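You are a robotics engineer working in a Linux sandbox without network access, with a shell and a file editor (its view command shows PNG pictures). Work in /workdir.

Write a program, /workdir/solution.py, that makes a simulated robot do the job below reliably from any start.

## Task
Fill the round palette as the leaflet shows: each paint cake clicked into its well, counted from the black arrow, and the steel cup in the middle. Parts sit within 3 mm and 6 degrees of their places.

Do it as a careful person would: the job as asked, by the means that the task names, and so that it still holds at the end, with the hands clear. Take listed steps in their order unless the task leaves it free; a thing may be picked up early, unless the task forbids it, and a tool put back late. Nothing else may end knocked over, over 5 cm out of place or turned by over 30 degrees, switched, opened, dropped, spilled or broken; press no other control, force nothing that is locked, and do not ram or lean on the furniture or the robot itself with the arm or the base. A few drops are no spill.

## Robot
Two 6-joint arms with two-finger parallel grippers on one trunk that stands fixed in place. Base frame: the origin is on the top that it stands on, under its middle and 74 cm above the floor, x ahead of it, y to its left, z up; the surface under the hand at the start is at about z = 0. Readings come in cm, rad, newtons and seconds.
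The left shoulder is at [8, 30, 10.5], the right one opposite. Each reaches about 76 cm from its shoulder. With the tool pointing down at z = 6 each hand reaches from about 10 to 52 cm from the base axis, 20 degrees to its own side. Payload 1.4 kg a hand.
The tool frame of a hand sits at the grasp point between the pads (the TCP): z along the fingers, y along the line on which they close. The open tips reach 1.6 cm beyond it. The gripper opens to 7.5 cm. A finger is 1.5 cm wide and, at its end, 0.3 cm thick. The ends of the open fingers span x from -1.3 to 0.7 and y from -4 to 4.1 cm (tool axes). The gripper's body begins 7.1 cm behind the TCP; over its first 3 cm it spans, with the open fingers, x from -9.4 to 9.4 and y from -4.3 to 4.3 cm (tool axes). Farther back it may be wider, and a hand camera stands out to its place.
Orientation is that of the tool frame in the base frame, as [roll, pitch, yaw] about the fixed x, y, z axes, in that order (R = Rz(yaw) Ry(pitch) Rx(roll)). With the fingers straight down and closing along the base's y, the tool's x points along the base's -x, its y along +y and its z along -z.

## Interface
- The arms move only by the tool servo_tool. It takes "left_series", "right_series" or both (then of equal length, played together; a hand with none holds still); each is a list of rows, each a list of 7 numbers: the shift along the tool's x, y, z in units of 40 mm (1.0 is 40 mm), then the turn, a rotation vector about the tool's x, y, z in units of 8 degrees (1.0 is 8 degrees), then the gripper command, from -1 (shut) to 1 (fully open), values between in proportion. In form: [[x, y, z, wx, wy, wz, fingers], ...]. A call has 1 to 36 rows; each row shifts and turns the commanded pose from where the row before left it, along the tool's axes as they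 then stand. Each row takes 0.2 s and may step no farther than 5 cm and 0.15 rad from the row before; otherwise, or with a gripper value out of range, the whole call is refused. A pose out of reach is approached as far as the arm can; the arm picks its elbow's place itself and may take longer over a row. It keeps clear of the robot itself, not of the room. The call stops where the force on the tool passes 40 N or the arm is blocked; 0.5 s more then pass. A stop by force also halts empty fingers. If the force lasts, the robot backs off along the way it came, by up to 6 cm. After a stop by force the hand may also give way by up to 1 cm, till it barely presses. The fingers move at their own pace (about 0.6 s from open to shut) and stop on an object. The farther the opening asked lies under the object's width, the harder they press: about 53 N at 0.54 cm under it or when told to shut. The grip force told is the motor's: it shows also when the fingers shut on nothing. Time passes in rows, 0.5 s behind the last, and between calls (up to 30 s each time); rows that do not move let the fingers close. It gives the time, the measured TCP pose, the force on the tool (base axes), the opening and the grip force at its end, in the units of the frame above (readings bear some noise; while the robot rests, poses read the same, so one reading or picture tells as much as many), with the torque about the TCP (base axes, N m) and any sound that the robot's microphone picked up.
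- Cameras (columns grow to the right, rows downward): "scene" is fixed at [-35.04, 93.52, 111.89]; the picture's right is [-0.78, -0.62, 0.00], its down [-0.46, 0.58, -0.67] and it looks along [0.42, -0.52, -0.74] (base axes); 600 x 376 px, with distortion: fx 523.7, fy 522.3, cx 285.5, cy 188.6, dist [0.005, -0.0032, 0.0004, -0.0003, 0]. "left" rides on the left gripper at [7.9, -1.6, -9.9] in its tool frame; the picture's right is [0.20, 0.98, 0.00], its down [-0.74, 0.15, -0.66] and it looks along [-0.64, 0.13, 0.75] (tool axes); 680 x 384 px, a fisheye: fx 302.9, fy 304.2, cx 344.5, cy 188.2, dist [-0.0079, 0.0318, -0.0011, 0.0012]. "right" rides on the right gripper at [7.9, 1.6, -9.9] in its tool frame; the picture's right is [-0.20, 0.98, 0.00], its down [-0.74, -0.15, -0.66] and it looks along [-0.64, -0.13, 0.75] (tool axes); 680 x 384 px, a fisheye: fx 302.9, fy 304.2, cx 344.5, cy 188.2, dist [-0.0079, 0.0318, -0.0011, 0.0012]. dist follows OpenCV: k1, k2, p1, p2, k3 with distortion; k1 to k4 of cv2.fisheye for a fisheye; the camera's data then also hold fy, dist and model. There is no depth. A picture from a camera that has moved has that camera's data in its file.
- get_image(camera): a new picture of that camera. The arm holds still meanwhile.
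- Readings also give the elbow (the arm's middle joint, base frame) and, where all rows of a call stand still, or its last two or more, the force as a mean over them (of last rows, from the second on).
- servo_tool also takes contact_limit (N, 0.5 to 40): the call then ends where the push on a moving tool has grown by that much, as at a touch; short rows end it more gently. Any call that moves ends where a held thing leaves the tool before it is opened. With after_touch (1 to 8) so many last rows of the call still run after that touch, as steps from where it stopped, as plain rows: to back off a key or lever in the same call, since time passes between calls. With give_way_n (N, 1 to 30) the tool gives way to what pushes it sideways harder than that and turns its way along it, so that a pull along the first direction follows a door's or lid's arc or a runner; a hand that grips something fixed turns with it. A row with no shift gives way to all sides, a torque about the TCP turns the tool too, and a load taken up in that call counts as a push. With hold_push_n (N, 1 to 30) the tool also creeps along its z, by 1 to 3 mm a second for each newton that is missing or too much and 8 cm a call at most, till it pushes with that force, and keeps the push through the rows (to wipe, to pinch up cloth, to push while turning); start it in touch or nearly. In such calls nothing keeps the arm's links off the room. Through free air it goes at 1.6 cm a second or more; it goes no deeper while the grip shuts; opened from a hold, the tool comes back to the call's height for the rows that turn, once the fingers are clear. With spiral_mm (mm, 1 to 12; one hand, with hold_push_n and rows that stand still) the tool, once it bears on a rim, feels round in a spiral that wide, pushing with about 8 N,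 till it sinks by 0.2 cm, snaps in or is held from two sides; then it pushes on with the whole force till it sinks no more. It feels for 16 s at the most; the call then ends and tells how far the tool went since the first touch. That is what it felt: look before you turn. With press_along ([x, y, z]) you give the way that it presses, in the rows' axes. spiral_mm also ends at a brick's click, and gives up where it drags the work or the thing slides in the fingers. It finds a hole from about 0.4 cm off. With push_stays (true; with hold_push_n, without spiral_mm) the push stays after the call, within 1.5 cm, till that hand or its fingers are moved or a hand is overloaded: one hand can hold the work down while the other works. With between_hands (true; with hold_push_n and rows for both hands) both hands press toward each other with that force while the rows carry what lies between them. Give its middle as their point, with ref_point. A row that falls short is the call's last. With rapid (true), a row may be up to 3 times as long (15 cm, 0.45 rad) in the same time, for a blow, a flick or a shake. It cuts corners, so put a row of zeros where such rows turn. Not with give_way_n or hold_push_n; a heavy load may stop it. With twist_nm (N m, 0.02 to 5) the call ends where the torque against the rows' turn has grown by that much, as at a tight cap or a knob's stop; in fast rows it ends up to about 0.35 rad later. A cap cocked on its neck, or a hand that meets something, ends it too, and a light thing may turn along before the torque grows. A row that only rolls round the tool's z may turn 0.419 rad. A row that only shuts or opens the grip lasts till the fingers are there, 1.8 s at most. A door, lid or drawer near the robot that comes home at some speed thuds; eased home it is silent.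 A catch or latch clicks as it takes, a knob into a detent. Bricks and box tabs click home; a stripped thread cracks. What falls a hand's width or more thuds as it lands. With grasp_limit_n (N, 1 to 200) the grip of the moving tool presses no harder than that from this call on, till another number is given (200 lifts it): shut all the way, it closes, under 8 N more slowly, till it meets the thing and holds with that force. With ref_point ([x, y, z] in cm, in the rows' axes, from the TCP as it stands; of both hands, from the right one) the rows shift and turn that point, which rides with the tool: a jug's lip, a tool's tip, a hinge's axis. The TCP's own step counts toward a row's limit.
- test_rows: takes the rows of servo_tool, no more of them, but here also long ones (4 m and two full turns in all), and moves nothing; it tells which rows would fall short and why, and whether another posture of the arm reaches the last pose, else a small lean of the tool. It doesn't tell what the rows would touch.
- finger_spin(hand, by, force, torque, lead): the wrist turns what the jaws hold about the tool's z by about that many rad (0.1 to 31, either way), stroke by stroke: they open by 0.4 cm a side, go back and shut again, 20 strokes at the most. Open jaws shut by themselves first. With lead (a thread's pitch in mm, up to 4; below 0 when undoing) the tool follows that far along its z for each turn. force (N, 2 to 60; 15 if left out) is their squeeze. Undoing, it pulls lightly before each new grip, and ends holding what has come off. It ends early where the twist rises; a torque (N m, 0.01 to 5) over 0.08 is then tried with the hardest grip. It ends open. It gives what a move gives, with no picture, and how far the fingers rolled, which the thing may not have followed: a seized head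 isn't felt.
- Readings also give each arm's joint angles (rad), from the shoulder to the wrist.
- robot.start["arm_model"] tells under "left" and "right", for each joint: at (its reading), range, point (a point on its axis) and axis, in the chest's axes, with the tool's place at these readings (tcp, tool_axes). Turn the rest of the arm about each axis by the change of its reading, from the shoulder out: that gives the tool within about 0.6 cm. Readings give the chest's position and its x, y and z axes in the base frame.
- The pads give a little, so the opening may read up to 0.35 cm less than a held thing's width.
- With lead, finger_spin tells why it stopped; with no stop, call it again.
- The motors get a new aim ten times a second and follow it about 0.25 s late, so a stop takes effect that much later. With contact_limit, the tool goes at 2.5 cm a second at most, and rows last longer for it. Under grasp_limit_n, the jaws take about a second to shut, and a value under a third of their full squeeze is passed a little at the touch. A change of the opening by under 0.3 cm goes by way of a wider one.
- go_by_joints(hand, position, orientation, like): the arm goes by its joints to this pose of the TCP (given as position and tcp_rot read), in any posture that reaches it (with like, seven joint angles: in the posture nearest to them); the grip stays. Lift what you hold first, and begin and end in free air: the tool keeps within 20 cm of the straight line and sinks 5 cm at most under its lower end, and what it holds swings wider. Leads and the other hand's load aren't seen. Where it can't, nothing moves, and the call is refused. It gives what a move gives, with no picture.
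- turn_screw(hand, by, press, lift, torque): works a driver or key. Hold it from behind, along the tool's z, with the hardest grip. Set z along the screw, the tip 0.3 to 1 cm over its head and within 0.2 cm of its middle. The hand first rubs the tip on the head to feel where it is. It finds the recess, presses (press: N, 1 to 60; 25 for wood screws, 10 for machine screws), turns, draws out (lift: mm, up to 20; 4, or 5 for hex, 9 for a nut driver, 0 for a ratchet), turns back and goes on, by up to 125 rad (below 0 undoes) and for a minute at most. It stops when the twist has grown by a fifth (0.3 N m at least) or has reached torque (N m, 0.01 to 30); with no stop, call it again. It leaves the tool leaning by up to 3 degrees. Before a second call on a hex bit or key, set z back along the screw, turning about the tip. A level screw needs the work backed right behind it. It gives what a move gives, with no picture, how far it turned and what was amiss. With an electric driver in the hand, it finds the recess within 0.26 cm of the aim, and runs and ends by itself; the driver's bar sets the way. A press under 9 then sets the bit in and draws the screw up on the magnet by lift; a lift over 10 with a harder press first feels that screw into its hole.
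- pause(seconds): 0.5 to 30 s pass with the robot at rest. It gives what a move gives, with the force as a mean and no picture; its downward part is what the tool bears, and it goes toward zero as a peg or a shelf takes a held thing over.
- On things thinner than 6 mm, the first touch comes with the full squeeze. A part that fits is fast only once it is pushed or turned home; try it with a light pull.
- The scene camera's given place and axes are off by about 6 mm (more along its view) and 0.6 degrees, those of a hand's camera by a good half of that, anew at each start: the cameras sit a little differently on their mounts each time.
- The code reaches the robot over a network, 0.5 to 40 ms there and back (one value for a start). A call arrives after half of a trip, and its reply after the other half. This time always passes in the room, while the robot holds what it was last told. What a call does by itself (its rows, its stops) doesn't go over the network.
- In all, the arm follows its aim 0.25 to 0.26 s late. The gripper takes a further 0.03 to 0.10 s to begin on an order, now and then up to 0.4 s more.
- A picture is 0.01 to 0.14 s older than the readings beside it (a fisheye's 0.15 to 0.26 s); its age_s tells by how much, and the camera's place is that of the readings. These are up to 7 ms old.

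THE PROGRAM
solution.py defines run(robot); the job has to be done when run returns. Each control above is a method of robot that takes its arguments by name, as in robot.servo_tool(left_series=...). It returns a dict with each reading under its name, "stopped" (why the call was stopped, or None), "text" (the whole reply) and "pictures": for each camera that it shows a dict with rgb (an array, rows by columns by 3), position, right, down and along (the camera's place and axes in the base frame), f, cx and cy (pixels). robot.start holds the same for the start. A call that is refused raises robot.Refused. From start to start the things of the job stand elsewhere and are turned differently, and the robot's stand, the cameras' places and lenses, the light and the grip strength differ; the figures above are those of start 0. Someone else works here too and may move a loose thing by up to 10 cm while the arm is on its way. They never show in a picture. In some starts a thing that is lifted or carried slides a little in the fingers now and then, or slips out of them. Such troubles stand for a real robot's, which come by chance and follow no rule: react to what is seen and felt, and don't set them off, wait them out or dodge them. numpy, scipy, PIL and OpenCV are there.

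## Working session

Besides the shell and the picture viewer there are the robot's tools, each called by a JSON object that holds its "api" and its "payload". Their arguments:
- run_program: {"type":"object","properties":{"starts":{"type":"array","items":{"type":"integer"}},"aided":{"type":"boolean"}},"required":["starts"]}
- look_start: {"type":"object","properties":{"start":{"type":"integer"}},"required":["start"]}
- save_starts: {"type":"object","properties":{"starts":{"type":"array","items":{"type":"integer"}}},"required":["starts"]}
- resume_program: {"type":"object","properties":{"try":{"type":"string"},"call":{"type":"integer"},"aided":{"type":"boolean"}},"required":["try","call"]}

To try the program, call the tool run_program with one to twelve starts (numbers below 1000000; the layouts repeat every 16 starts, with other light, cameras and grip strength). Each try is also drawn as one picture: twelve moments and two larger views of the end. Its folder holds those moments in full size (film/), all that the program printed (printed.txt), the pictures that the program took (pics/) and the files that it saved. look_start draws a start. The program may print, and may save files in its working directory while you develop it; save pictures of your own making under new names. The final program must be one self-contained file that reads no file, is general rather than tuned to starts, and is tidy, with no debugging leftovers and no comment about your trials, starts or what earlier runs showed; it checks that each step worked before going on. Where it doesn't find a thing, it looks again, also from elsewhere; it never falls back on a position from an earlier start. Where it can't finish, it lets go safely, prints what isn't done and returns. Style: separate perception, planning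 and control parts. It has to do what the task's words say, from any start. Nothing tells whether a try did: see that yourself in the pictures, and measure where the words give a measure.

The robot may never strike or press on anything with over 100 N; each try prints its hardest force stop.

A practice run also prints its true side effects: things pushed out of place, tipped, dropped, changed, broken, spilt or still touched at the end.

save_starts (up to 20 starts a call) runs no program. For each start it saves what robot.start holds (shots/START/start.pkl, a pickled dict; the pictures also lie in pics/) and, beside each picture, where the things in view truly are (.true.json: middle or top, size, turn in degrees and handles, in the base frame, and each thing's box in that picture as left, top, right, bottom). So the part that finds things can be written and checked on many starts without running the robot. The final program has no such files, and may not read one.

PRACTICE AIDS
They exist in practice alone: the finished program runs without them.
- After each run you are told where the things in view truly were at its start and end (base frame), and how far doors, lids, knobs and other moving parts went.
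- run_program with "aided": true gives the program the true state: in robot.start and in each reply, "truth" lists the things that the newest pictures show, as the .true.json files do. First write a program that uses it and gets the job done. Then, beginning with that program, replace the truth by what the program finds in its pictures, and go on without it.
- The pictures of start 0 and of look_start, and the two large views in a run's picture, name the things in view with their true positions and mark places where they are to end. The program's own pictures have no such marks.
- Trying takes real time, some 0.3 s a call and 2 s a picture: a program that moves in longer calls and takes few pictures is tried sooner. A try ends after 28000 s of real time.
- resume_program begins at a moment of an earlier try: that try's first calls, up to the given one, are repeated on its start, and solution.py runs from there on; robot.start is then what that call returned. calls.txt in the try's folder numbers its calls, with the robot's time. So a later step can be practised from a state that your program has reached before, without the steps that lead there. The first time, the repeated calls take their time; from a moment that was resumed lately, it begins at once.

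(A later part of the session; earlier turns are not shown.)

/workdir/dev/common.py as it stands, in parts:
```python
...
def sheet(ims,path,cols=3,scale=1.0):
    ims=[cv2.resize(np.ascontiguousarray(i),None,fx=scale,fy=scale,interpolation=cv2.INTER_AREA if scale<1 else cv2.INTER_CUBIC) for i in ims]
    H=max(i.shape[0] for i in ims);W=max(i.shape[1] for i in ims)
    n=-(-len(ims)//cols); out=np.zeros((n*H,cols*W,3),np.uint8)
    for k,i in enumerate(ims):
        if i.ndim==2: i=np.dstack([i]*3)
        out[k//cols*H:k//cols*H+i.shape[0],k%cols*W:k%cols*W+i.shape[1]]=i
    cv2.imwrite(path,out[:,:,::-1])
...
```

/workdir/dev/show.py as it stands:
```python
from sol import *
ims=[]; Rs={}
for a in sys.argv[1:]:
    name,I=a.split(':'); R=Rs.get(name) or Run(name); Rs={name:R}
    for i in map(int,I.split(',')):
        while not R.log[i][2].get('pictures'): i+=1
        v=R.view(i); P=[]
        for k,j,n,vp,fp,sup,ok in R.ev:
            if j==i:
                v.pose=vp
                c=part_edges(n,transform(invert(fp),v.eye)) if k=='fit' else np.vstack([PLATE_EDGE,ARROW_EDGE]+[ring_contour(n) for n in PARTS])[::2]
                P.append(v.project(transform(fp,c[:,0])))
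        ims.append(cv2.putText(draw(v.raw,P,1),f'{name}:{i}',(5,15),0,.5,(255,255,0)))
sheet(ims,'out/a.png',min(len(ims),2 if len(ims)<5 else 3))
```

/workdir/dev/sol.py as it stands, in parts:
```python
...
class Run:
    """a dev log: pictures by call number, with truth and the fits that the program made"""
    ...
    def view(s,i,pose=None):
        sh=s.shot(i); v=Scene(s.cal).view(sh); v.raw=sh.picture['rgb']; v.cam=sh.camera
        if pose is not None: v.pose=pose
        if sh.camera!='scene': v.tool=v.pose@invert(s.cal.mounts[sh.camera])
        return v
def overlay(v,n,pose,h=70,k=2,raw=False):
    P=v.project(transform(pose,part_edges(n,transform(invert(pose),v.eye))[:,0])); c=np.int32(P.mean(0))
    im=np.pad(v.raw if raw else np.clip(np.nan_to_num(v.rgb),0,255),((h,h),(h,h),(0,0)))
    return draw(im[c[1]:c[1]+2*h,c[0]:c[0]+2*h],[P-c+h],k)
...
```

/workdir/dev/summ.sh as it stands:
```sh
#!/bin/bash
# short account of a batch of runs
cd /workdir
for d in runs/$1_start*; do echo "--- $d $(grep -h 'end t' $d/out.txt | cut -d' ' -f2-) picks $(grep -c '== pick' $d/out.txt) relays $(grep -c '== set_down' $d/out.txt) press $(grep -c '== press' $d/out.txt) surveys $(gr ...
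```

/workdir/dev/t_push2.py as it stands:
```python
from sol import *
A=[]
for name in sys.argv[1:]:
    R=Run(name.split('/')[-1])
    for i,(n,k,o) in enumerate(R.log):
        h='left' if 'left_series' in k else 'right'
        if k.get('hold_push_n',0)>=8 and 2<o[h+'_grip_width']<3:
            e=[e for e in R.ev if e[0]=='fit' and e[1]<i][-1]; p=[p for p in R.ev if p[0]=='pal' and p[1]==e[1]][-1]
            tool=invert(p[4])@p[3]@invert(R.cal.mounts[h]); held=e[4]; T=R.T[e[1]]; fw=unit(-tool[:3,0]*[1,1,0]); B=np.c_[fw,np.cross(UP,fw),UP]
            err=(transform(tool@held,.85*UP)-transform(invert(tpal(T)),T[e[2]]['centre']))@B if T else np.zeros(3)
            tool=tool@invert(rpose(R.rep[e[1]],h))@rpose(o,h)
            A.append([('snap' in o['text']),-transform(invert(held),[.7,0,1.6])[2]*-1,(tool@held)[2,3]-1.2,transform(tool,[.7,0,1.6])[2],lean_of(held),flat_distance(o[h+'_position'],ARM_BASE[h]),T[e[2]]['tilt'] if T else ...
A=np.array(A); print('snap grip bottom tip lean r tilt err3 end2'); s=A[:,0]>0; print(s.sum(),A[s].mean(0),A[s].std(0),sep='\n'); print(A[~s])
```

{"api": "run_program", "payload": {"starts": [17,18,19,20,24,25,26,27,28,30,31], "aided": true}}

```text
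start 17: the program ran to its end; ended at 484 s after 345 calls; force stops 0; side effects: none; picture: runs/011_start17/film.png
truly, at the start (base frame, cm): round palette middle [34.2, -16.9, 1.0], turned -93.0 degrees; steel water cup middle [28.3, -37.7, 2.4], turned 18.0 degrees; yellow paint cake middle [44.4, -38.4, 0.9], turned -54.0 degrees; orange paint cake middle [10.6, -16.5, 0.9], turned -92.0 degrees; pink paint cake middle [28.4, 3.6, 1.5], turned 138.0 degrees; purple paint cake middle [35.7, 8.1, 1.5], turned 130.0 degrees; blue paint cake middle [37.0, -42.6, 1.5], turned 104.0 degrees; teal paint cake middle [51.5, 13.3, 0.9], turned 87.0 degrees; green paint cake middle [11.7, -10.1, 0.9], turned 132.0 degrees; brown paint cake middle [39.2, 0.2, 1.5], turned 88.0 degrees; black paint cake middle [13.5, -23.9, 0.9], turned 87.0 degrees; white paint cake middle [13.7, 10.9, 0.9], turned -178.0 degrees; second cake board middle [30.4, -40.2, 0.5], turned -84.0 degrees; colour wheel leaflet middle [57.3, -13.3, 13.3], turned -90.0 degrees; first cake board middle [30.7, 4.8, 0.5], turned -95.0 degrees
truly, at the end (base frame, cm): round palette middle [34.2, -16.9, 1.0], turned -93.0 degrees; steel water cup middle [34.2, -17.0, 3.0], turned 61.0 degrees; yellow paint cake middle [40.9, -21.3, 2.1], turned -18.0 degrees; orange paint cake middle [37.9, -24.0, 2.1], turned -124.0 degrees; red paint cake middle [33.8, -24.9, 2.1], turned -66.0 degrees; pink paint cake middle [29.9, -23.6, 2.1], turned 98.0 degrees; purple paint cake middle [27.1, -20.6, 2.1], turned 90.0 degrees; blue paint cake middle [26.2, -16.5, 2.1], turned 169.0 degrees; teal paint cake middle [27.5, -12.6, 2.1], turned 79.0 degrees; green paint cake middle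 [30.6, -9.8, 2.1], turned 99.0 degrees; brown paint cake middle [34.6, -8.9, 2.1], turned 82.0 degrees; black paint cake middle [38.6, -10.2, 2.1], turned 115.0 degrees; white paint cake middle [41.3, -13.3, 2.1], turned 107.0 degrees; second cake board middle [30.4, -40.2, 0.5], turned -84.0 degrees; first cake board middle [30.7, 4.8, 0.5], turned -95.0 degrees
white: it did not enter its well
The palette is filled.

start 18: the program ran to its end; ended at 781 s after 496 calls; force stops 0; side effects: none; picture: runs/011_start18/film.png
truly, at the start (base frame, cm): round palette middle [31.2, -6.6, 1.0], turned -88.0 degrees; steel water cup middle [38.4, -23.3, 2.4], turned 134.0 degrees; yellow paint cake middle [47.4, -34.2, 0.9], turned -124.0 degrees; orange paint cake middle [33.2, 17.1, 1.5], turned -97.0 degrees; red paint cake middle [21.7, -44.4, 0.9], turned -27.0 degrees; pink paint cake middle [12.3, 6.0, 0.9], turned -132.0 degrees; purple paint cake middle [49.6, 27.2, 0.9], turned 138.0 degrees; blue paint cake middle [46.0, -1.8, 0.9], turned 5.0 degrees; teal paint cake middle [39.4, 10.8, 1.5], turned 141.0 degrees; green paint cake middle [35.2, -42.5, 0.9], turned -57.0 degrees; brown paint cake middle [13.6, 11.8, 0.9], turned 68.0 degrees; black paint cake middle [15.5, -14.7, 0.9], turned -37.0 degrees; white paint cake middle [22.1, 18.6, 1.5], turned -108.0 degrees; second cake board middle [31.5, -28.0, 0.5], turned -90.0 degrees; first cake board middle [30.7, 16.0, 0.5], turned -92.0 degrees; colour wheel leaflet middle [59.7, -4.7, 13.3], turned -87.0 degrees
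truly, at the end (base frame, cm): round palette middle [31.2, -6.6, 1.0], turned -88.0 degrees; steel water cup middle [36.2, -17.8, 2.6], turned -97.0 degrees; yellow paint cake middle [38.3, -10.3, 2.1], turned -87.0 degrees; orange paint cake middle [35.5, -13.4, 2.1], turned -126.0 degrees; red paint cake middle [31.5, -14.6, 2.1], turned 47.0 degrees; pink paint cake middle [27.5, -13.6, 2.1], turned 174.0 degrees; purple paint cake middle [24.5, -10.8, 2.1], turned 77.0 degrees; blue paint cake middle [23.3, -6.8, 2.1], turned 34.0 degrees; teal paint cake middle [24.2, -2.8, 2.1], turned 109.0 degrees; green paint cake middle [27.0, 0.2, 2.1], turned 22.0 degrees; brown paint cake middle [31.0, 1.4, 2.1], turned 40.0 degrees; black paint cake middle [35.0, 0.5, 2.1], turned -5.0 degrees; white paint cake middle [38.0, -2.3, 2.1], turned -119.0 degrees; second cake board middle [31.5, -28.0, 0.5], turned -90.0 degrees; first cake board middle [30.7, 16.0, 0.5], turned -92.0 degrees
cup: a move was stopped (stopped in row 9 (right hand): the held thing left the tool; the commanded pose is now the measured one)
cup: it is not where it was seen
Not done: cup.

start 19: the program ran to its end; ended at 483 s after 326 calls; force stops 0; side effects: none; picture: runs/011_start19/film.png
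truly, at the start (base frame, cm): round palette middle [35.4, -2.1, 1.0], turned -87.0 degrees; steel water cup middle [37.4, -20.5, 2.4], turned -119.0 degrees; yellow paint cake middle [22.3, -29.1, 1.5], turned -22.0 degrees; orange paint cake middle [42.5, 34.4, 0.9], turned 151.0 degrees; red paint cake middle [27.1, -27.9, 1.5], turned 25.0 degrees; pink paint cake middle [34.5, 37.6, 0.9], turned 65.0 degrees; purple paint cake middle [37.3, 32.1, 0.9], turned -175.0 degrees; blue paint cake middle [5.9, -13.4, 0.9], turned 91.0 degrees; teal paint cake middle [20.9, -0.3, 0.9], turned 130.0 degrees; green paint cake middle [14.5, -0.9, 0.9], turned 45.0 degrees; brown paint cake middle [14.2, 24.8, 0.9], turned 97.0 degrees; black paint cake middle [36.7, -28.5, 1.5], turned -151.0 degrees; white paint cake middle [25.6, 16.2, 1.5], turned 63.0 degrees; second cake board middle [31.5, -23.0, 0.5], turned -90.0 degrees; first cake board middle [31.5, 21.0, 0.5], turned -90.0 degrees; colour wheel leaflet middle [58.9, 2.7, 13.3], turned -89.0 degrees
truly, at the end (base frame, cm): round palette middle [35.4, -2.1, 1.0], turned -87.0 degrees; steel water cup middle [35.4, -2.0, 3.0], turned -92.0 degrees; yellow paint cake middle [42.6, -5.6, 2.1], turned 32.0 degrees; orange paint cake middle [39.8, -8.7, 2.1], turned 61.0 degrees; pink paint cake middle [31.8, -9.2, 2.1], turned -8.0 degrees; purple paint cake middle [28.7, -6.5, 2.1], turned 123.0 degrees; blue paint cake middle [27.4, -2.6, 2.1], turned 73.0 degrees; teal paint cake middle [28.2, 1.5, 2.1], turned 120.0 degrees; green paint cake middle [31.0, 4.6, 2.1], turned 22.0 degrees; brown paint cake middle [34.9, 5.9, 2.1], turned 99.0 degrees; black paint cake middle [39.0, 5.1, 2.1], turned -117.0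 degrees; white paint cake middle [42.1, 2.3, 2.1], turned 62.0 degrees; second cake board middle [31.5, -23.0, 0.5], turned -90.0 degrees; first cake board middle [31.5, 21.0, 0.5], turned -90.0 degrees
truly, parts that move: light switch rocker turns from -7 (shut) to 7 (open) degrees: 7 at the start, 7 to 7 on the way, 7 at the end
pink: it is not under the hand
The palette is filled.

start 20: the program ran to its end; ended at 524 s after 338 calls; force stops 0; side effects: none; picture: runs/011_start20/film.png
truly, at the start (base frame, cm): round palette middle [30.9, -8.0, 1.0], turned -90.0 degrees; steel water cup middle [39.7, -30.1, 2.4], turned 77.0 degrees; yellow paint cake middle [35.1, -39.9, 0.9], turned -98.0 degrees; orange paint cake middle [4.6, 11.7, 0.9], turned 115.0 degrees; red paint cake middle [15.3, -23.0, 0.9], turned -110.0 degrees; pink paint cake middle [33.6, 11.3, 1.5], turned 42.0 degrees; purple paint cake middle [15.1, 22.5, 0.9], turned 116.0 degrees; blue paint cake middle [45.5, -12.7, 0.9], turned 34.0 degrees; teal paint cake middle [41.0, 30.6, 0.9], turned -34.0 degrees; green paint cake middle [17.0, -16.2, 0.9], turned -33.0 degrees; brown paint cake middle [46.6, 12.2, 0.9], turned -47.0 degrees; black paint cake middle [24.3, -43.8, 0.9], turned -180.0 degrees; white paint cake middle [38.5, 13.5, 1.5], turned 113.0 degrees; second cake board middle [31.5, -28.0, 0.5], turned -90.0 degrees; first cake board middle [31.5, 16.0, 0.5], turned -90.0 degrees; colour wheel leaflet middle [60.1, -4.5, 13.3], turned -89.0 degrees
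truly, at the end (base frame, cm): round palette middle [30.9, -8.0, 1.0], turned -90.0 degrees; steel water cup middle [30.9, -8.0, 3.0], turned 111.0 degrees; yellow paint cake middle [37.9, -11.9, 2.1], turned -50.0 degrees; orange paint cake middle [35.0, -14.9, 2.1], turned 28.0 degrees; red paint cake middle [31.0, -16.0, 2.1], turned -81.0 degrees; pink paint cake middle [27.0, -15.0, 2.1], turned 12.0 degrees; purple paint cake middle [24.0, -12.0, 2.1], turned 57.0 degrees; blue paint cake middle [22.9, -8.0, 2.1], turned 73.0 degrees; teal paint cake middle [24.0, -4.0, 2.1], turned -99.0 degrees; green paint cake middle [26.9, -1.1, 2.1], turned -30.0 degrees; brown paint cake middle [30.9, 0.0, 2.1], turned -52.0 degrees; black paint cake middle [34.9, -1.0, 2.1], turned -111.0 degrees; white paint cake middle [37.8, -3.9, 2.1], turned 94.0 degrees; second cake board middle [31.5, -28.0, 0.5], turned -90.0 degrees; first cake board middle [31.5, 16.0, 0.5], turned -90.0 degrees
cup: it is not where it was seen
The palette is filled.

start 24: the program ran to its end; ended at 528 s after 366 calls; force stops 0; side effects: none; picture: runs/011_start24/film.png
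truly, at the start (base frame, cm): round palette middle [28.8, 3.1, 1.0], turned 175.0 degrees; steel water cup middle [37.4, -14.2, 2.4], turned 12.0 degrees; yellow paint cake middle [44.4, -3.2, 0.9], turned -65.0 degrees; orange paint cake middle [27.5, 28.8, 1.5], turned -16.0 degrees; red paint cake middle [16.7, -12.3, 0.9], turned 27.0 degrees; pink paint cake middle [44.6, 11.8, 0.9], turned -104.0 degrees; blue paint cake middle [19.1, -31.0, 0.9], turned -178.0 degrees; teal paint cake middle [33.6, 42.7, 0.9], turned 72.0 degrees; green paint cake middle [39.2, -23.6, 1.5], turned 84.0 degrees; brown paint cake middle [34.0, 22.4, 1.5], turned 139.0 degrees; black paint cake middle [28.7, -31.4, 0.9], turned -73.0 degrees; white paint cake middle [16.0, 23.6, 0.9], turned -144.0 degrees; first cake board middle [31.5, 26.0, 0.5], turned -90.0 degrees; second cake board middle [31.5, -18.0, 0.5], turned -90.0 degrees; colour wheel leaflet middle [59.6, 6.9, 13.3], turned -89.0 degrees
truly, at the end (base frame, cm): round palette middle [28.8, 3.1, 1.0], turned 175.0 degrees; steel water cup middle [28.8, 3.0, 3.0], turned 83.0 degrees; yellow paint cake middle [24.2, -3.4, 2.1], turned -45.0 degrees; orange paint cake middle [21.6, -0.3, 2.1], turned -76.0 degrees; red paint cake middle [20.9, 3.8, 2.1], turned 43.0 degrees; pink paint cake middle [22.3, 7.7, 2.1], turned -144.0 degrees; purple paint cake middle [25.5, 10.4, 2.1], turned -27.0 degrees; blue paint cake middle [29.5, 11.1, 2.1], turned -79.0 degrees; teal paint cake middle [33.4, 9.6, 2.1], turned 11.0 degrees; green paint cake middle [36.1, 6.5, 2.1], turned 146.0 degrees; brown paint cake middle [36.8, 2.4, 2.1], turned 112.0 degrees; black paint cake middle [35.4, -1.5, 2.1], turned -24.0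 degrees; white paint cake middle [32.2, -4.2, 2.1], turned 128.0 degrees; first cake board middle [31.5, 26.0, 0.5], turned -90.0 degrees; second cake board middle [31.5, -18.0, 0.5], turned -90.0 degrees
cup: it does not show properly between the fingers
cup: it does not show properly between the fingers
cup: it does not show properly between the fingers
cup: it does not show properly between the fingers
cup: it does not show properly between the fingers
cup: it does not show properly between the fingers
cup: it does not show properly between the fingers
cup: it does not show properly between the fingers
cup: it does not show properly between the fingers
cup: it does not show properly between the fingers
cup: it does not show properly between the fingers
cup: it does not show properly between the fingers
cup: it does not show properly between the fingers
cup: it does not show properly between the fingers
cup: it does not show properly between the fingers
cup: it does not show properly between the fingers
cup: it does not show properly between the fingers
The palette is filled.

start 25: the program ran to its end; ended at 465 s after 311 calls; force stops 0; side effects: none; picture: runs/011_start25/film.png
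truly, at the start (base frame, cm): round palette middle [31.3, 8.0, 1.0], turned -94.0 degrees; steel water cup middle [10.2, -5.2, 1.8], turned 46.0 degrees; yellow paint cake middle [17.0, 12.4, 0.9], turned 159.0 degrees; orange paint cake middle [45.4, 8.0, 0.9], turned 93.0 degrees; red paint cake middle [46.4, -17.6, 0.9], turned 68.0 degrees; pink paint cake middle [18.1, 27.8, 0.9], turned 52.0 degrees; purple paint cake middle [30.7, 28.2, 1.5], turned 28.0 degrees; blue paint cake middle [40.0, -23.3, 1.5], turned -19.0 degrees; teal paint cake middle [17.2, -1.0, 0.9], turned 12.0 degrees; green paint cake middle [27.7, -20.6, 1.5], turned 97.0 degrees; brown paint cake middle [55.7, 36.5, 0.9], turned -66.0 degrees; black paint cake middle [16.4, -7.8, 0.9], turned 9.0 degrees; white paint cake middle [26.7, 32.8, 1.5], turned -76.0 degrees; first cake board middle [31.5, 31.0, 0.5], turned -90.0 degrees; second cake board middle [32.9, -16.2, 0.5], turned -101.0 degrees; colour wheel leaflet middle [59.0, 11.5, 13.3], turned -88.0 degrees
truly, at the end (base frame, cm): round palette middle [31.3, 8.0, 1.0], turned -94.0 degrees; steel water cup middle [31.3, 8.0, 3.0], turned 88.0 degrees; yellow paint cake middle [38.0, 3.5, 2.1], turned 178.0 degrees; orange paint cake middle [34.8, 0.8, 2.1], turned 78.0 degrees; red paint cake middle [30.7, 0.1, 2.1], turned 102.0 degrees; pink paint cake middle [26.8, 1.4, 2.1], turned -26.0 degrees; purple paint cake middle [24.1, 4.6, 2.1], turned -24.0 degrees; blue paint cake middle [23.4, 8.6, 2.1], turned 35.0 degrees; teal paint cake middle [24.7, 12.5, 2.1], turned 10.0 degrees; green paint cake middle [27.9, 15.2, 2.1], turned 138.0 degrees; brown paint cake middle [31.9, 16.0, 2.1], turned -58.0 degrees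; black paint cake middle [35.9, 14.6, 2.1], turned 57.0 degrees; white paint cake middle [38.6, 11.5, 2.1], turned -114.0 degrees; first cake board middle [31.5, 31.0, 0.5], turned -90.0 degrees; second cake board middle [32.9, -16.2, 0.5], turned -101.0 degrees
truly, parts that move: light switch rocker turns from -7 (shut) to 7 (open) degrees: 7 at the start, 7 to 7 on the way, 7 at the end
The palette is filled.

start 26: the program ran to its end; ended at 470 s after 314 calls; force stops 0; side effects: none; picture: runs/011_start26/film.png
truly, at the start (base frame, cm): round palette middle [31.5, 4.0, 1.0], turned -90.0 degrees; steel water cup middle [29.8, -13.9, 2.4], turned -63.0 degrees; yellow paint cake middle [44.8, 0.6, 0.9], turned -101.0 degrees; orange paint cake middle [14.4, 8.3, 0.9], turned 103.0 degrees; red paint cake middle [13.5, 1.2, 0.9], turned 10.0 degrees; pink paint cake middle [24.4, 23.4, 1.5], turned -138.0 degrees; purple paint cake middle [45.3, 6.7, 0.9], turned 3.0 degrees; blue paint cake middle [38.6, -30.5, 0.9], turned 74.0 degrees; teal paint cake middle [15.8, 29.6, 0.9], turned 42.0 degrees; green paint cake middle [46.0, -6.4, 0.9], turned 144.0 degrees; brown paint cake middle [38.8, 25.4, 1.5], turned -115.0 degrees; black paint cake middle [12.8, -17.9, 0.9], turned -44.0 degrees; white paint cake middle [44.4, 21.9, 0.9], turned -13.0 degrees; first cake board middle [31.5, 26.0, 0.5], turned -90.0 degrees; second cake board middle [30.4, -17.5, 0.5], turned -86.0 degrees; colour wheel leaflet middle [60.1, 5.7, 13.3], turned -90.0 degrees
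truly, at the end (base frame, cm): round palette middle [31.5, 4.0, 1.0], turned -90.0 degrees; steel water cup middle [31.6, 4.0, 3.0], turned -45.0 degrees; yellow paint cake middle [38.4, 0.0, 2.1], turned -106.0 degrees; orange paint cake middle [35.5, -2.9, 2.1], turned 67.0 degrees; red paint cake middle [31.5, -4.0, 2.1], turned -20.0 degrees; pink paint cake middle [27.5, -2.9, 2.1], turned 173.0 degrees; purple paint cake middle [24.6, 0.0, 2.1], turned -25.0 degrees; blue paint cake middle [23.5, 4.0, 2.1], turned 139.0 degrees; teal paint cake middle [24.6, 8.0, 2.1], turned -53.0 degrees; green paint cake middle [27.5, 10.9, 2.1], turned 175.0 degrees; brown paint cake middle [31.5, 12.0, 2.1], turned -142.0 degrees; black paint cake middle [35.5, 10.9, 2.1], turned 40.0 degrees; white paint cake middle [38.4, 8.0, 2.1], turned -35.0 degrees; first cake board middle [31.5, 26.0, 0.5], turned -90.0 degrees; second cake board middle [30.4, -17.5, 0.5], turned -86.0 degrees
white: it did not enter its well
The palette is filled.

start 27: the program ran to its end; ended at 470 s after 313 calls; force stops 0; side effects: none; picture: runs/011_start27/film.png
truly, at the start (base frame, cm): round palette middle [30.4, -0.7, 1.0], turned -87.0 degrees; steel water cup middle [22.8, -38.4, 1.8], turned -161.0 degrees; yellow paint cake middle [-0.6, -11.5, 0.9], turned -20.0 degrees; orange paint cake middle [29.2, 17.6, 1.5], turned -135.0 degrees; red paint cake middle [14.6, -35.8, 0.9], turned 34.0 degrees; pink paint cake middle [45.4, 30.3, 0.9], turned -57.0 degrees; purple paint cake middle [25.7, 33.5, 0.9], turned 119.0 degrees; blue paint cake middle [14.9, -1.7, 0.9], turned 60.0 degrees; teal paint cake middle [17.3, 37.3, 0.9], turned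 149.0 degrees; green paint cake middle [29.9, -23.4, 1.5], turned 157.0 degrees; brown paint cake middle [23.9, 19.9, 1.5], turned -173.0 degrees; black paint cake middle [41.9, -18.2, 0.9], turned -100.0 degrees; white paint cake middle [18.3, 23.0, 1.5], turned -104.0 degrees; second cake board middle [26.5, -23.0, 0.5], turned -90.0 degrees; first cake board middle [25.0, 20.7, 0.5], turned -90.0 degrees; colour wheel leaflet middle [55.4, 2.5, 13.3], turned -90.0 degrees
truly, at the end (base frame, cm): round palette middle [30.4, -0.7, 1.0], turned -87.0 degrees; steel water cup middle [30.4, -0.8, 3.0], turned -72.0 degrees; yellow paint cake middle [37.6, -4.3, 2.1], turned 66.0 degrees; orange paint cake middle [34.8, -7.4, 2.1], turned 178.0 degrees; red paint cake middle [30.8, -8.7, 2.1], turned 134.0 degrees; pink paint cake middle [26.8, -7.8, 2.1], turned -118.0 degrees; purple paint cake middle [23.7, -5.0, 2.1], turned 35.0 degrees; blue paint cake middle [22.5, -1.1, 2.1], turned 73.0 degrees; teal paint cake middle [23.3, 3.0, 2.1], turned 23.0 degrees; green paint cake middle [26.1, 6.1, 2.1], turned -156.0 degrees; brown paint cake middle [30.1, 7.3, 2.1], turned -175.0 degrees; black paint cake middle [34.1, 6.4, 2.1], turned -78.0 degrees; white paint cake middle [37.2, 3.7, 2.1], turned -150.0 degrees; second cake board middle [26.5, -23.0, 0.5], turned -90.0 degrees; first cake board middle [25.0, 20.7, 0.5], turned -90.0 degrees
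The palette is filled.

start 28: the program ran to its end; ended at 434 s after 291 calls; force stops 0; side effects: none; picture: runs/011_start28/film.png
truly, at the start (base frame, cm): round palette middle [31.5, -6.0, 1.0], turned -90.0 degrees; steel water cup middle [32.9, -43.1, 1.8], turned 8.0 degrees; yellow paint cake middle [15.6, -24.7, 0.9], turned 29.0 degrees; orange paint cake middle [25.7, 29.2, 0.9], turned 72.0 degrees; red paint cake middle [14.8, -39.4, 0.9], turned -61.0 degrees; pink paint cake middle [15.7, -12.4, 0.9], turned -38.0 degrees; purple paint cake middle [9.6, 16.2, 0.9], turned -6.0 degrees; blue paint cake middle [17.3, -4.3, 0.9], turned 143.0 degrees; teal paint cake middle [8.0, -2.1, 0.9], turned -71.0 degrees; green paint cake middle [41.7, -22.9, 1.5], turned -101.0 degrees; black paint cake middle [31.7, -30.0, 1.5], turned -63.0 degrees; white paint cake middle [45.1, -5.8, 0.9], turned 95.0 degrees; second cake board middle [33.3, -26.7, 0.5], turned -93.0 degrees; first cake board middle [34.6, 15.4, 0.5], turned -96.0 degrees; colour wheel leaflet middle [59.5, -5.7, 13.3], turned -89.0 degrees
truly, at the end (base frame, cm): round palette middle [31.5, -6.0, 1.0], turned -90.0 degrees; steel water cup middle [31.6, -6.0, 3.0], turned 79.0 degrees; yellow paint cake middle [38.4, -10.0, 2.1], turned 65.0 degrees; orange paint cake middle [35.5, -12.9, 2.1], turned 19.0 degrees; red paint cake middle [31.5, -14.0, 2.1], turned 56.0 degrees; pink paint cake middle [27.5, -12.9, 2.1], turned -62.0 degrees; purple paint cake middle [24.6, -10.0, 2.1], turned -33.0 degrees; blue paint cake middle [23.5, -6.0, 2.1], turned 151.0 degrees; teal paint cake middle [24.6, -2.0, 2.1], turned -80.0 degrees; green paint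 cake middle [27.5, 0.9, 2.1], turned -57.0 degrees; brown paint cake middle [31.5, 2.0, 2.1], turned 35.0 degrees; black paint cake middle [35.5, 0.9, 2.1], turned -26.0 degrees; white paint cake middle [38.4, -2.0, 2.1], turned 103.0 degrees; second cake board middle [33.3, -26.7, 0.5], turned -93.0 degrees; first cake board middle [34.6, 15.4, 0.5], turned -96.0 degrees
The palette is filled.

start 30: the program ran to its end; ended at 446 s after 304 calls; force stops 0; side effects: none; picture: runs/011_start30/film.png
truly, at the start (base frame, cm): round palette middle [30.5, -16.2, 1.0], turned -96.0 degrees; steel water cup middle [42.6, -54.0, 1.8], turned 155.0 degrees; yellow paint cake middle [49.6, -42.1, 0.9], turned 116.0 degrees; orange paint cake middle [23.9, 4.6, 1.5], turned -26.0 degrees; red paint cake middle [27.6, -44.0, 1.5], turned 163.0 degrees; pink paint cake middle [45.4, 3.5, 0.9], turned -93.0 degrees; purple paint cake middle [20.0, 19.2, 0.9], turned -66.0 degrees; blue paint cake middle [17.0, -35.8, 0.9], turned 5.0 degrees; teal paint cake middle [44.7, -5.8, 0.9], turned 92.0 degrees; green paint cake middle [13.1, -17.1, 0.9], turned 116.0 degrees; brown paint cake middle [51.9, 11.7, 0.9], turned -70.0 degrees; black paint cake middle [7.9, -44.4, 0.9], turned 99.0 degrees; white paint cake middle [12.2, -5.3, 0.9], turned -85.0 degrees; second cake board middle [31.5, -38.0, 0.5], turned -90.0 degrees; first cake board middle [31.5, 6.0, 0.5], turned -90.0 degrees
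truly, at the end (base frame, cm): round palette middle [30.5, -16.2, 1.0], turned -96.0 degrees; steel water cup middle [30.6, -16.3, 3.0], turned -142.0 degrees; yellow paint cake middle [37.0, -20.9, 2.1], turned 161.0 degrees; orange paint cake middle [33.8, -23.5, 2.1], turned -77.0 degrees; red paint cake middle [29.7, -24.2, 2.1], turned -147.0 degrees; pink paint cake middle [25.9, -22.7, 2.1], turned -114.0 degrees; purple paint cake middle [23.2, -19.5, 2.1], turned -153.0 degrees; blue paint cake middle [22.6, -15.4, 2.1], turned 114.0 degrees; teal paint cake middle [24.0, -11.6, 2.1], turned 105.0 degrees; green paint cake middle [27.2, -8.9, 2.1], turned 119.0 degrees; brown paint cake middle [31.3, -8.3, 2.1], turned -116.0 degrees; black paint cake middle [35.2, -9.7, 2.1], turned -116.0 degrees; white paint cake middle [37.8, -13.0, 2.1], turned -158.0 degrees; second cake board middle [31.5, -38.0, 0.5], turned -90.0 degrees; first cake board middle [31.5, 6.0, 0.5], turned -90.0 degrees
purple: it is not under the hand
The palette is filled.

start 31: the program ran to its end; ended at 443 s after 293 calls; force stops 0; side effects: none; picture: runs/011_start31/film.png
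truly, at the start (base frame, cm): round palette middle [31.5, 14.0, 1.0], turned -90.0 degrees; steel water cup middle [50.4, -18.7, 1.8], turned -32.0 degrees; yellow paint cake middle [8.3, 3.3, 0.9], turned 55.0 degrees; orange paint cake middle [45.7, 45.8, 0.9], turned -145.0 degrees; red paint cake middle [8.3, 8.4, 0.9], turned 3.0 degrees; pink paint cake middle [46.1, 21.5, 0.9], turned -166.0 degrees; purple paint cake middle [14.1, 9.7, 0.9], turned 99.0 degrees; blue paint cake middle [8.0, -7.9, 0.9], turned -105.0 degrees; teal paint cake middle [44.9, 9.4, 0.9], turned 179.0 degrees; green paint cake middle [27.3, -13.3, 1.5], turned -13.0 degrees; brown paint cake middle [24.2, 35.1, 1.5], turned -128.0 degrees; black paint cake middle [45.3, -3.6, 0.9], turned 124.0 degrees; white paint cake middle [29.9, 35.5, 1.5], turned -143.0 degrees; first cake board middle [29.7, 34.9, 0.5], turned -87.0 degrees; colour wheel leaflet middle [59.7, 15.2, 13.3], turned -89.0 degrees; second cake board middle [31.5, -8.0, 0.5], turned -90.0 degrees
truly, at the end (base frame, cm): round palette middle [31.5, 14.0, 1.0], turned -90.0 degrees; steel water cup middle [31.6, 14.0, 3.0], turned 13.0 degrees; yellow paint cake middle [38.4, 10.0, 2.1], turned 167.0 degrees; red paint cake middle [31.5, 6.0, 2.1], turned -29.0 degrees; pink paint cake middle [27.5, 7.1, 2.1], turned 159.0 degrees; purple paint cake middle [24.6, 10.0, 2.1], turned 121.0 degrees; blue paint cake middle [23.5, 14.0, 2.1], turned -59.0 degrees; teal paint cake middle [24.6, 18.0, 2.1], turned 151.0 degrees; green paint cake middle [27.5, 20.9, 2.1], turned 40.0 degrees; brown paint cake middle [31.5, 22.0, 2.1], turned -173.0 degrees; black paint cake middle [35.5, 20.9, 2.1], turned 149.0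 degrees; white paint cake middle [38.4, 18.0, 2.1], turned -177.0 degrees; first cake board middle [29.7, 34.9, 0.5], turned -87.0 degrees; second cake board middle [31.5, -8.0, 0.5], turned -90.0 degrees
The palette is filled.
```

```bash
cd /workdir; dev/summ.sh 011 130 3; grep -A12 -m1 "== pick cup" runs/011_start18/out.txt | cut -c1-220; echo; grep -A12 -m1 "== pick cup" runs/011_start24/out.txt | cut -c1-220; echo;  grep -B12 -A8 "did not enter" runs/011_start17/out.txt runs/011_start26/out.txt -h | grep -v " pal " | cut -c1-180
```

```text
--- runs/011_start17 end t 484.1 clicked 11 seated 12 picks 12 relays 0 press 2 surveys 1
306 !! SETBACK it did not enter its well
--- runs/011_start18 end t 781.2 clicked 11 seated 11 picks 13 relays 0 press 1 surveys 7
296 !! SETBACK a move was stopped (stopped in row 9 (right hand): the held thing left the tool; the commanded pose is now the meas
300 !! SETBACK it is not where it was seen
--- runs/011_start19 end t 483.0 clicked 11 seated 12 picks 13 relays 0 press 0 surveys 1
106 !! SETBACK it is not under the hand
--- runs/011_start20 end t 523.5 clicked 11 seated 12 picks 13 relays 0 press 0 surveys 2
277 !! SETBACK it is not where it was seen
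--- runs/011_start24 end t 527.7 clicked 11 seated 12 picks 13 relays 1 press 0 surveys 1
275 !! SETBACK it does not show properly between the fingers
278 !! SETBACK it does not show properly between the fingers
281 !! SETBACK it does not show properly between the fingers
--- runs/011_start25 end t 464.5 clicked 11 seated 12 picks 13 relays 1 press 0 surveys 1
--- runs/011_start26 end t 469.6 clicked 11 seated 12 picks 12 relays 0 press 0 surveys 1
272 !! SETBACK it did not enter its well
--- runs/011_start27 end t 470.3 clicked 11 seated 12 picks 12 relays 0 press 1 surveys 1
--- runs/011_start28 end t 434.3 clicked 11 seated 12 picks 12 relays 0 press 0 surveys 1
--- runs/011_start30 end t 445.9 clicked 11 seated 12 picks 13 relays 0 press 0 surveys 1
121 !! SETBACK it is not under the hand
--- runs/011_start31 end t 442.5 clicked 11 seated 12 picks 12 relays 0 press 0 surveys 1
287 == pick cup t 407.1 [ 38.22 -23.32   0.3 ] true [38.4, -23.3, 2.4] tilt 0
290   stand right lean 0.15 turn 0.00 cost 0.00 [0.  0.  6.5] err [ 0.02 -0.03 -0.02]
291   fit cup [ 37.87 -23.57   0.44] [0. 0. 1.] 101 0.73 True true [38.4, -23.3, 2.4] tilt 0
293   fit cup [ 37.88 -23.55   0.41] [-0.  0.  1.] 103 0.69 True true [38.4, -23.3, 2.4] tilt 0
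296    MOVED cup [38.4, -23.4, 2.4] [36.2, -17.8, 2.6] 134.0 -97.0 tilt 156
296    call right t 425.3  F [-0.3, 0.0, -0.6] w 0.03 ['stopped in row 9 (right hand): the held thing left the tool; the commanded pose is now the measured one']
296 !! SETBACK a move was stopped (stopped in row 9 (right hand): the held thing left the tool; the commanded pose is now the measured one)
297 == pick cup t 427.0 [ 38.36 -23.36   0.  ] true [36.2, -17.8, 2.6] tilt 156
299   stand right lean 0.15 turn 0.00 cost 0.00 [0.  0.  6.5] err [-0.03  0.02  0.1 ]
300 !! SETBACK it is not where it was seen
300 == survey None t 428.6
321   pal [-0.16  0.01 -0.07] [ 0.16  0.03 -0.13] 235 0.83 True
321   pal [-0.84  0.63 -0.36] [1.33 1.19 6.27] 57 0.81 False

263 == pick cup t 394.9 [ 37.95 -14.26   0.3 ] true [37.4, -14.2, 2.4] tilt 0
266   stand right lean 0.15 turn -0.00 cost 0.00 [0.  0.  6.5] err [-0.27  0.15  0.19]
267   fit cup [ 37.79 -14.42   0.45] [0. 0. 1.] 101 0.74 True true [37.4, -14.2, 2.4] tilt 0
269   fit cup [ 37.85 -14.43   0.48] [-0. -0.  1.] 103 0.60 True true [37.4, -14.2, 2.4] tilt 0
272    MOVED cup [37.4, -14.2, 2.4] [37.5, -14.1, 7.5] 11.0 11.0 tilt 0
272 == insert cup t 413.8
274   stand right lean 0.14 turn 0.00 cost 0.00 [0.  0.  6.5] err [-0.07 -0.03  0.11]
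275   fit cup [0.57 0.02 3.67] [-0.14  0.   -0.99] 72 0.04 False true [28.6, 3.2, 8.4] tilt 0
275 !! SETBACK it does not show properly between the fingers
275 == insert cup t 416.2
277   stand right lean 0.14 turn 0.00 cost 0.00 [0.  0.  6.5] err [0.08 0.05 0.03]
278   fit cup [0.56 0.   3.65] [-0.14  0.   -0.99] 72 0.04 False true [28.7, 3.3, 8.3] tilt 0
278 !! SETBACK it does not show properly between the fingers

295 == insert white t 404.9
297   stand right lean 0.15 turn -0.20 cost 0.07 [0.  0.  6.5] err [ 0.01 -0.09  0.06]
298   fit white [ 0.35 -0.    2.46] [-0.15  0.   -0.99] 39 0.69 True true [41.8, -13.3, 8.2] tilt 1
298   rel [ 0.14 -0.11  6.57] true [ 0.44 -0.03  6.15] 1
300   fit white [ 0.33 -0.01  2.46] [-0.15  0.   -0.99] 39 0.64 True true [41.6, -13.3, 3.0] tilt 1
300   rel [-0.03 -0.07  1.33] true [ 0.24 -0.04  0.95] 1
304    call right t 417.2 12 F [3.0, 1.6, 12.6] w 2.43 []
306   fit white [ 0.31 -0.02  2.48] [-0.15  0.   -0.99] 39 0.64 True true [41.7, -13.2, 2.6] tilt 2
306   rel [ 0.12 -0.    0.87] true [0.33 0.07 0.55] 2
306 !! SETBACK it did not enter its well
307 == insert white t 420.8
309   stand right lean 0.15 turn -0.40 cost 0.11 [0.  0.  6.5] err [ 0.    0.19 -0.02]
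310   fit white [ 0.29 -0.01  2.56] [-0.15 -0.   -0.99] 39 0.72 True true [41.6, -12.9, 8.1] tilt 1
310   rel [0.   0.34 6.34] true [0.22 0.36 6.05] 1
312   fit white [ 0.26 -0.02  2.61] [-0.15 -0.   -0.99] 40 0.80 True true [41.4, -13.4, 3.0] tilt 1
312   rel [-0.12 -0.18  1.17] true [ 0.04 -0.15  0.95] 1
--
263 == insert white t 392.4
265   stand left lean 0.14 turn 0.00 cost 0.00 [0.  0.  6.5] err [-0.1  -0.18  0.08]
266   fit white [ 0.3  -0.02  2.5 ] [-0.14 -0.   -0.99] 39 0.56 True true [38.5, 7.7, 8.4] tilt 0
266   rel [-0.15 -0.26  6.74] true [ 0.04 -0.32  6.35] 0
268   fit white [ 0.28 -0.01  2.51] [-0.14 -0.   -0.99] 39 0.77 True true [38.6, 8.2, 3.0] tilt 1
268   rel [-0.01  0.28  1.26] true [0.14 0.18 0.95] 1
270    call left t 400.9 12 F [1.0, -1.6, 14.6] w 2.45 []
272   fit white [0.27 0.01 2.54] [-0.14 -0.   -0.99] 40 0.68 True true [38.8, 8.1, 2.6] tilt 1
272   rel [0.18 0.17 0.83] true [0.34 0.08 0.55] 1
272 !! SETBACK it did not enter its well
273 == insert white t 404.5
275   stand left lean 0.15 turn 0.00 cost 0.00 [0.  0.  6.5] err [-0.03 -0.   -0.15]
276   fit white [0.25 0.   2.58] [-0.14 -0.   -0.99] 39 0.59 True true [38.6, 8.0, 8.0] tilt 0
276   rel [0.02 0.08 6.27] true [ 0.14 -0.02  5.95] 0
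278   fit white [0.24 0.01 2.59] [-0.14 -0.   -0.99] 40 0.65 True true [38.5, 8.0, 3.4] tilt 1
278   rel [-0.05  0.01  1.55] true [ 0.04 -0.02  1.35] 1
```

```bash
cd /workdir && python dev/show.py 011_start18:300,321 011_start24:275 011_start17:300; grep -h "fit cup" runs/011_start24/out.txt | sed -n '3,30p' | cut -c1-120 | awk 'NR%3==1'; grep -h "fit white" runs/011_start17/out.txt | head -2;  grep -h "  rel" runs/011_*/out.txt | awk '{print $NF}' | sort -n | uniq -c
```

```text
275   fit cup [0.57 0.02 3.67] [-0.14  0.   -0.99] 72 0.04 False true [28.6, 3.2, 8.4] tilt 0
284   fit cup [ 0.41 -0.    3.25] [-0.14 -0.   -0.99] 69 0.19 False true [28.7, 3.2, 8.2] tilt 1
293   fit cup [0.6  0.02 3.72] [-0.14  0.   -0.99] 72 0.07 False true [28.6, 3.1, 8.2] tilt 0
302   fit cup [0.58 0.01 3.73] [-0.14  0.   -0.99] 72 0.04 False true [28.7, 3.2, 8.3] tilt 0
311   fit cup [0.43 0.   3.28] [-0.14  0.   -0.99] 70 0.16 False true [28.7, 3.2, 8.2] tilt 1
320   fit cup [0.58 0.02 3.67] [-0.14  0.   -0.99] 72 0.06 False true [28.7, 3.1, 8.3] tilt 1
344   fit cup [13.46 -7.88  0.53] [0. 0. 1.] 103 0.65 True true [13.5, -7.8, 1.8] tilt 0
357   fit cup [0.36 0.02 3.4 ] [-0.14  0.   -0.99] 71 0.51 True true [28.8, 3.0, 3.0] tilt 1
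289   fit white [13.49 11.48  0.85] [-0. -0.  1.] 62 0.87 True true [13.7, 10.9, 0.9] tilt 0
291   fit white [13.43 11.41  0.99] [ 0. -0.  1.] 64 0.73 True true [13.7, 10.9, 0.9] tilt 0
     90 0
    179 1
     19 2
      3 3
```

View /workdir/out/a.png

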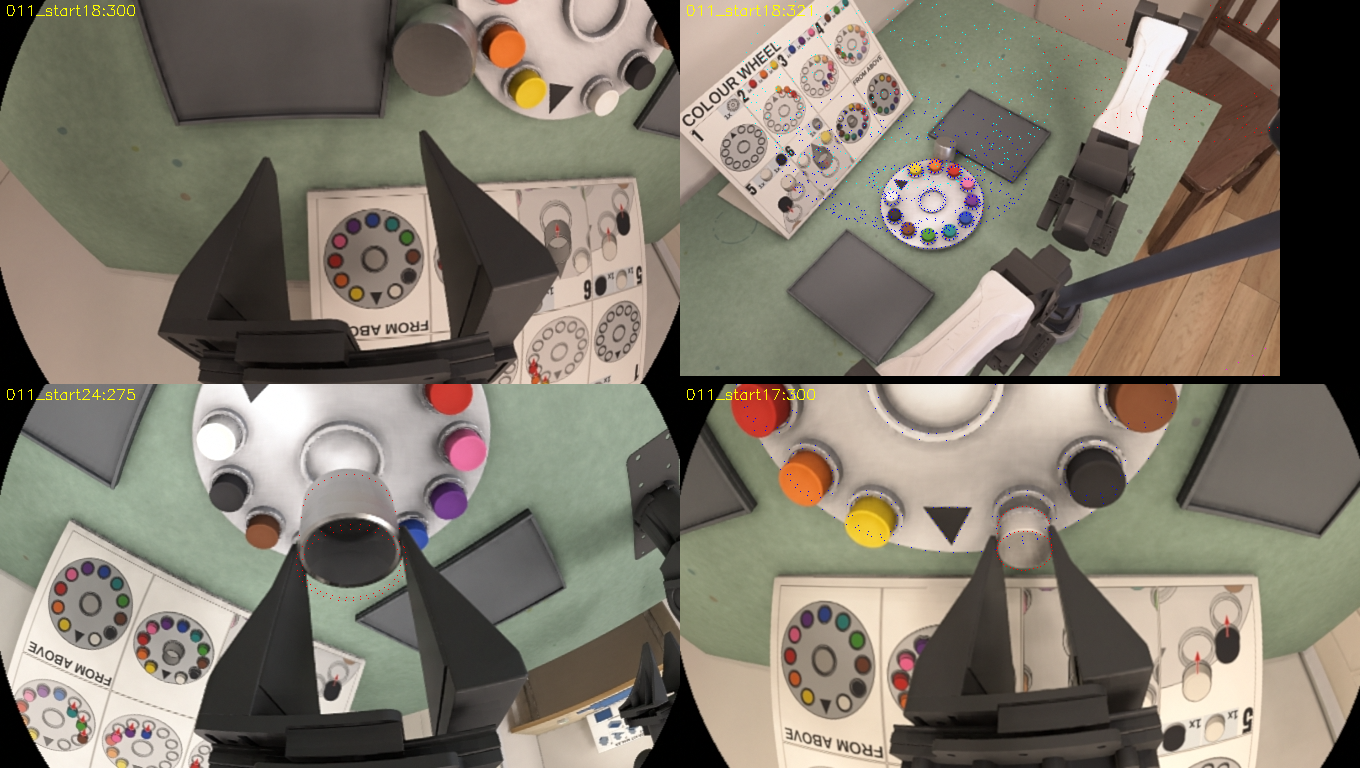

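```bash
cd /workdir && cat > dev/t_bias.py <<'E'
import re,sys,glob,numpy as np
np.set_printoptions(precision=2,suppress=True)
D={}
for d in sys.argv[1:]:
    name=None;k=0
    for l in open(d+'/out.txt'):
        if '== insert' in l:
            n=l.split()[3]; k=0 if n!=name else 9; name=n
        m=re.search(r'rel \[(.*?)\] true \[(.*?)\]',l)
        if m:
            k+=1
            if k==2: D.setdefault(name,[]).append(np.array(m[1].split(),float)-np.array(m[2].split(),float))
for n,v in D.items():
    v=np.array(v); print(f'{n:7}',len(v),'z %.2f +- %.2f'%(v[:,2].mean(),v[:,2].std()),'flat rms %.2f max %.2f'%(np.sqrt((v[:,:2]**2).sum(1).mean()),np.hypot(*v[:,:2].T).max()))
E
python dev/t_bias.py runs/011_*; python dev/t_push2.py runs/011_* | tail -12 | cut -c1-200
```

```text
yellow  11 z -0.04 +- 0.06 flat rms 0.09 max 0.18
orange  11 z -0.00 +- 0.05 flat rms 0.08 max 0.14
red     11 z -0.02 +- 0.05 flat rms 0.08 max 0.14
pink    11 z 0.03 +- 0.04 flat rms 0.08 max 0.12
purple  11 z 0.01 +- 0.05 flat rms 0.10 max 0.15
blue    11 z -0.00 +- 0.05 flat rms 0.07 max 0.12
teal    11 z 0.01 +- 0.04 flat rms 0.08 max 0.13
green   11 z 0.00 +- 0.05 flat rms 0.06 max 0.10
brown   10 z 0.03 +- 0.05 flat rms 0.07 max 0.14
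black   11 z -0.03 +- 0.03 flat rms 0.08 max 0.13
white   11 z 0.08 +- 0.13 flat rms 0.11 max 0.27
cup     9 z -0.04 +- 0.03 flat rms 0.07 max 0.10
snap grip bottom tip lean r tilt err3 end2
117
[ 1.    0.88 -0.11  1.97  0.18 36.88  0.74 -0.01 -0.01  0.   -0.04 -0.  ]
[0.   0.08 0.08 0.11 0.11 7.31 0.6  0.06 0.05 0.06 0.07 0.06]
[[ 0.    0.74 -0.12  1.81  0.3  35.8   0.    0.   -0.02 -0.03  0.06 -0.02]
 [ 0.    0.72 -0.05  1.86  0.3  22.66  1.    0.05  0.05 -0.05  0.09 -0.  ]
 [ 0.    0.8   0.77  2.76  0.15 38.91  1.   -0.27  0.04  0.38  0.08 -0.02]
 [ 0.    0.54 -0.09  1.64  0.15 44.44  1.   -0.06 -0.13  0.09 -0.08  0.04]
 [ 0.    0.84  0.73  2.77  0.15 39.05  1.   -0.17  0.    0.31 -0.01  0.04]
 [ 0.    0.54 -0.05  1.69  0.15 43.01  1.   -0.06 -0.09  0.05 -0.08  0.02]]
```

```bash
cd /workdir && cat > dev/t_a.py <<'E'
from sol import *
ims=[]
for d in sorted(glob.glob('runs/011_*')):
    R=Run(d[5:]); E=[e for e in R.ev if e[0]=='fit' and e[2]=='white']
    k,i,n,vp,fp,sup,ok=E[1]; v=R.view(i,vp)
    l=[l for l in open(d+'/out.txt') if ' rel ' in l and int(l.split()[0])>i][1]; m=re.search(r'rel \[(.*?)\] true \[(.*?)\]',l)
    ims.append(cv2.putText(overlay(v,n,fp,45,3,True),d[-2:]+' %.2f'%(float(m[1].split()[2])-float(m[2].split()[2])),(5,15),0,.5,(255,255,0)))
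sheet(ims,'out/a.png',4)
E
python dev/t_a.py
```

```text
(no output)
```

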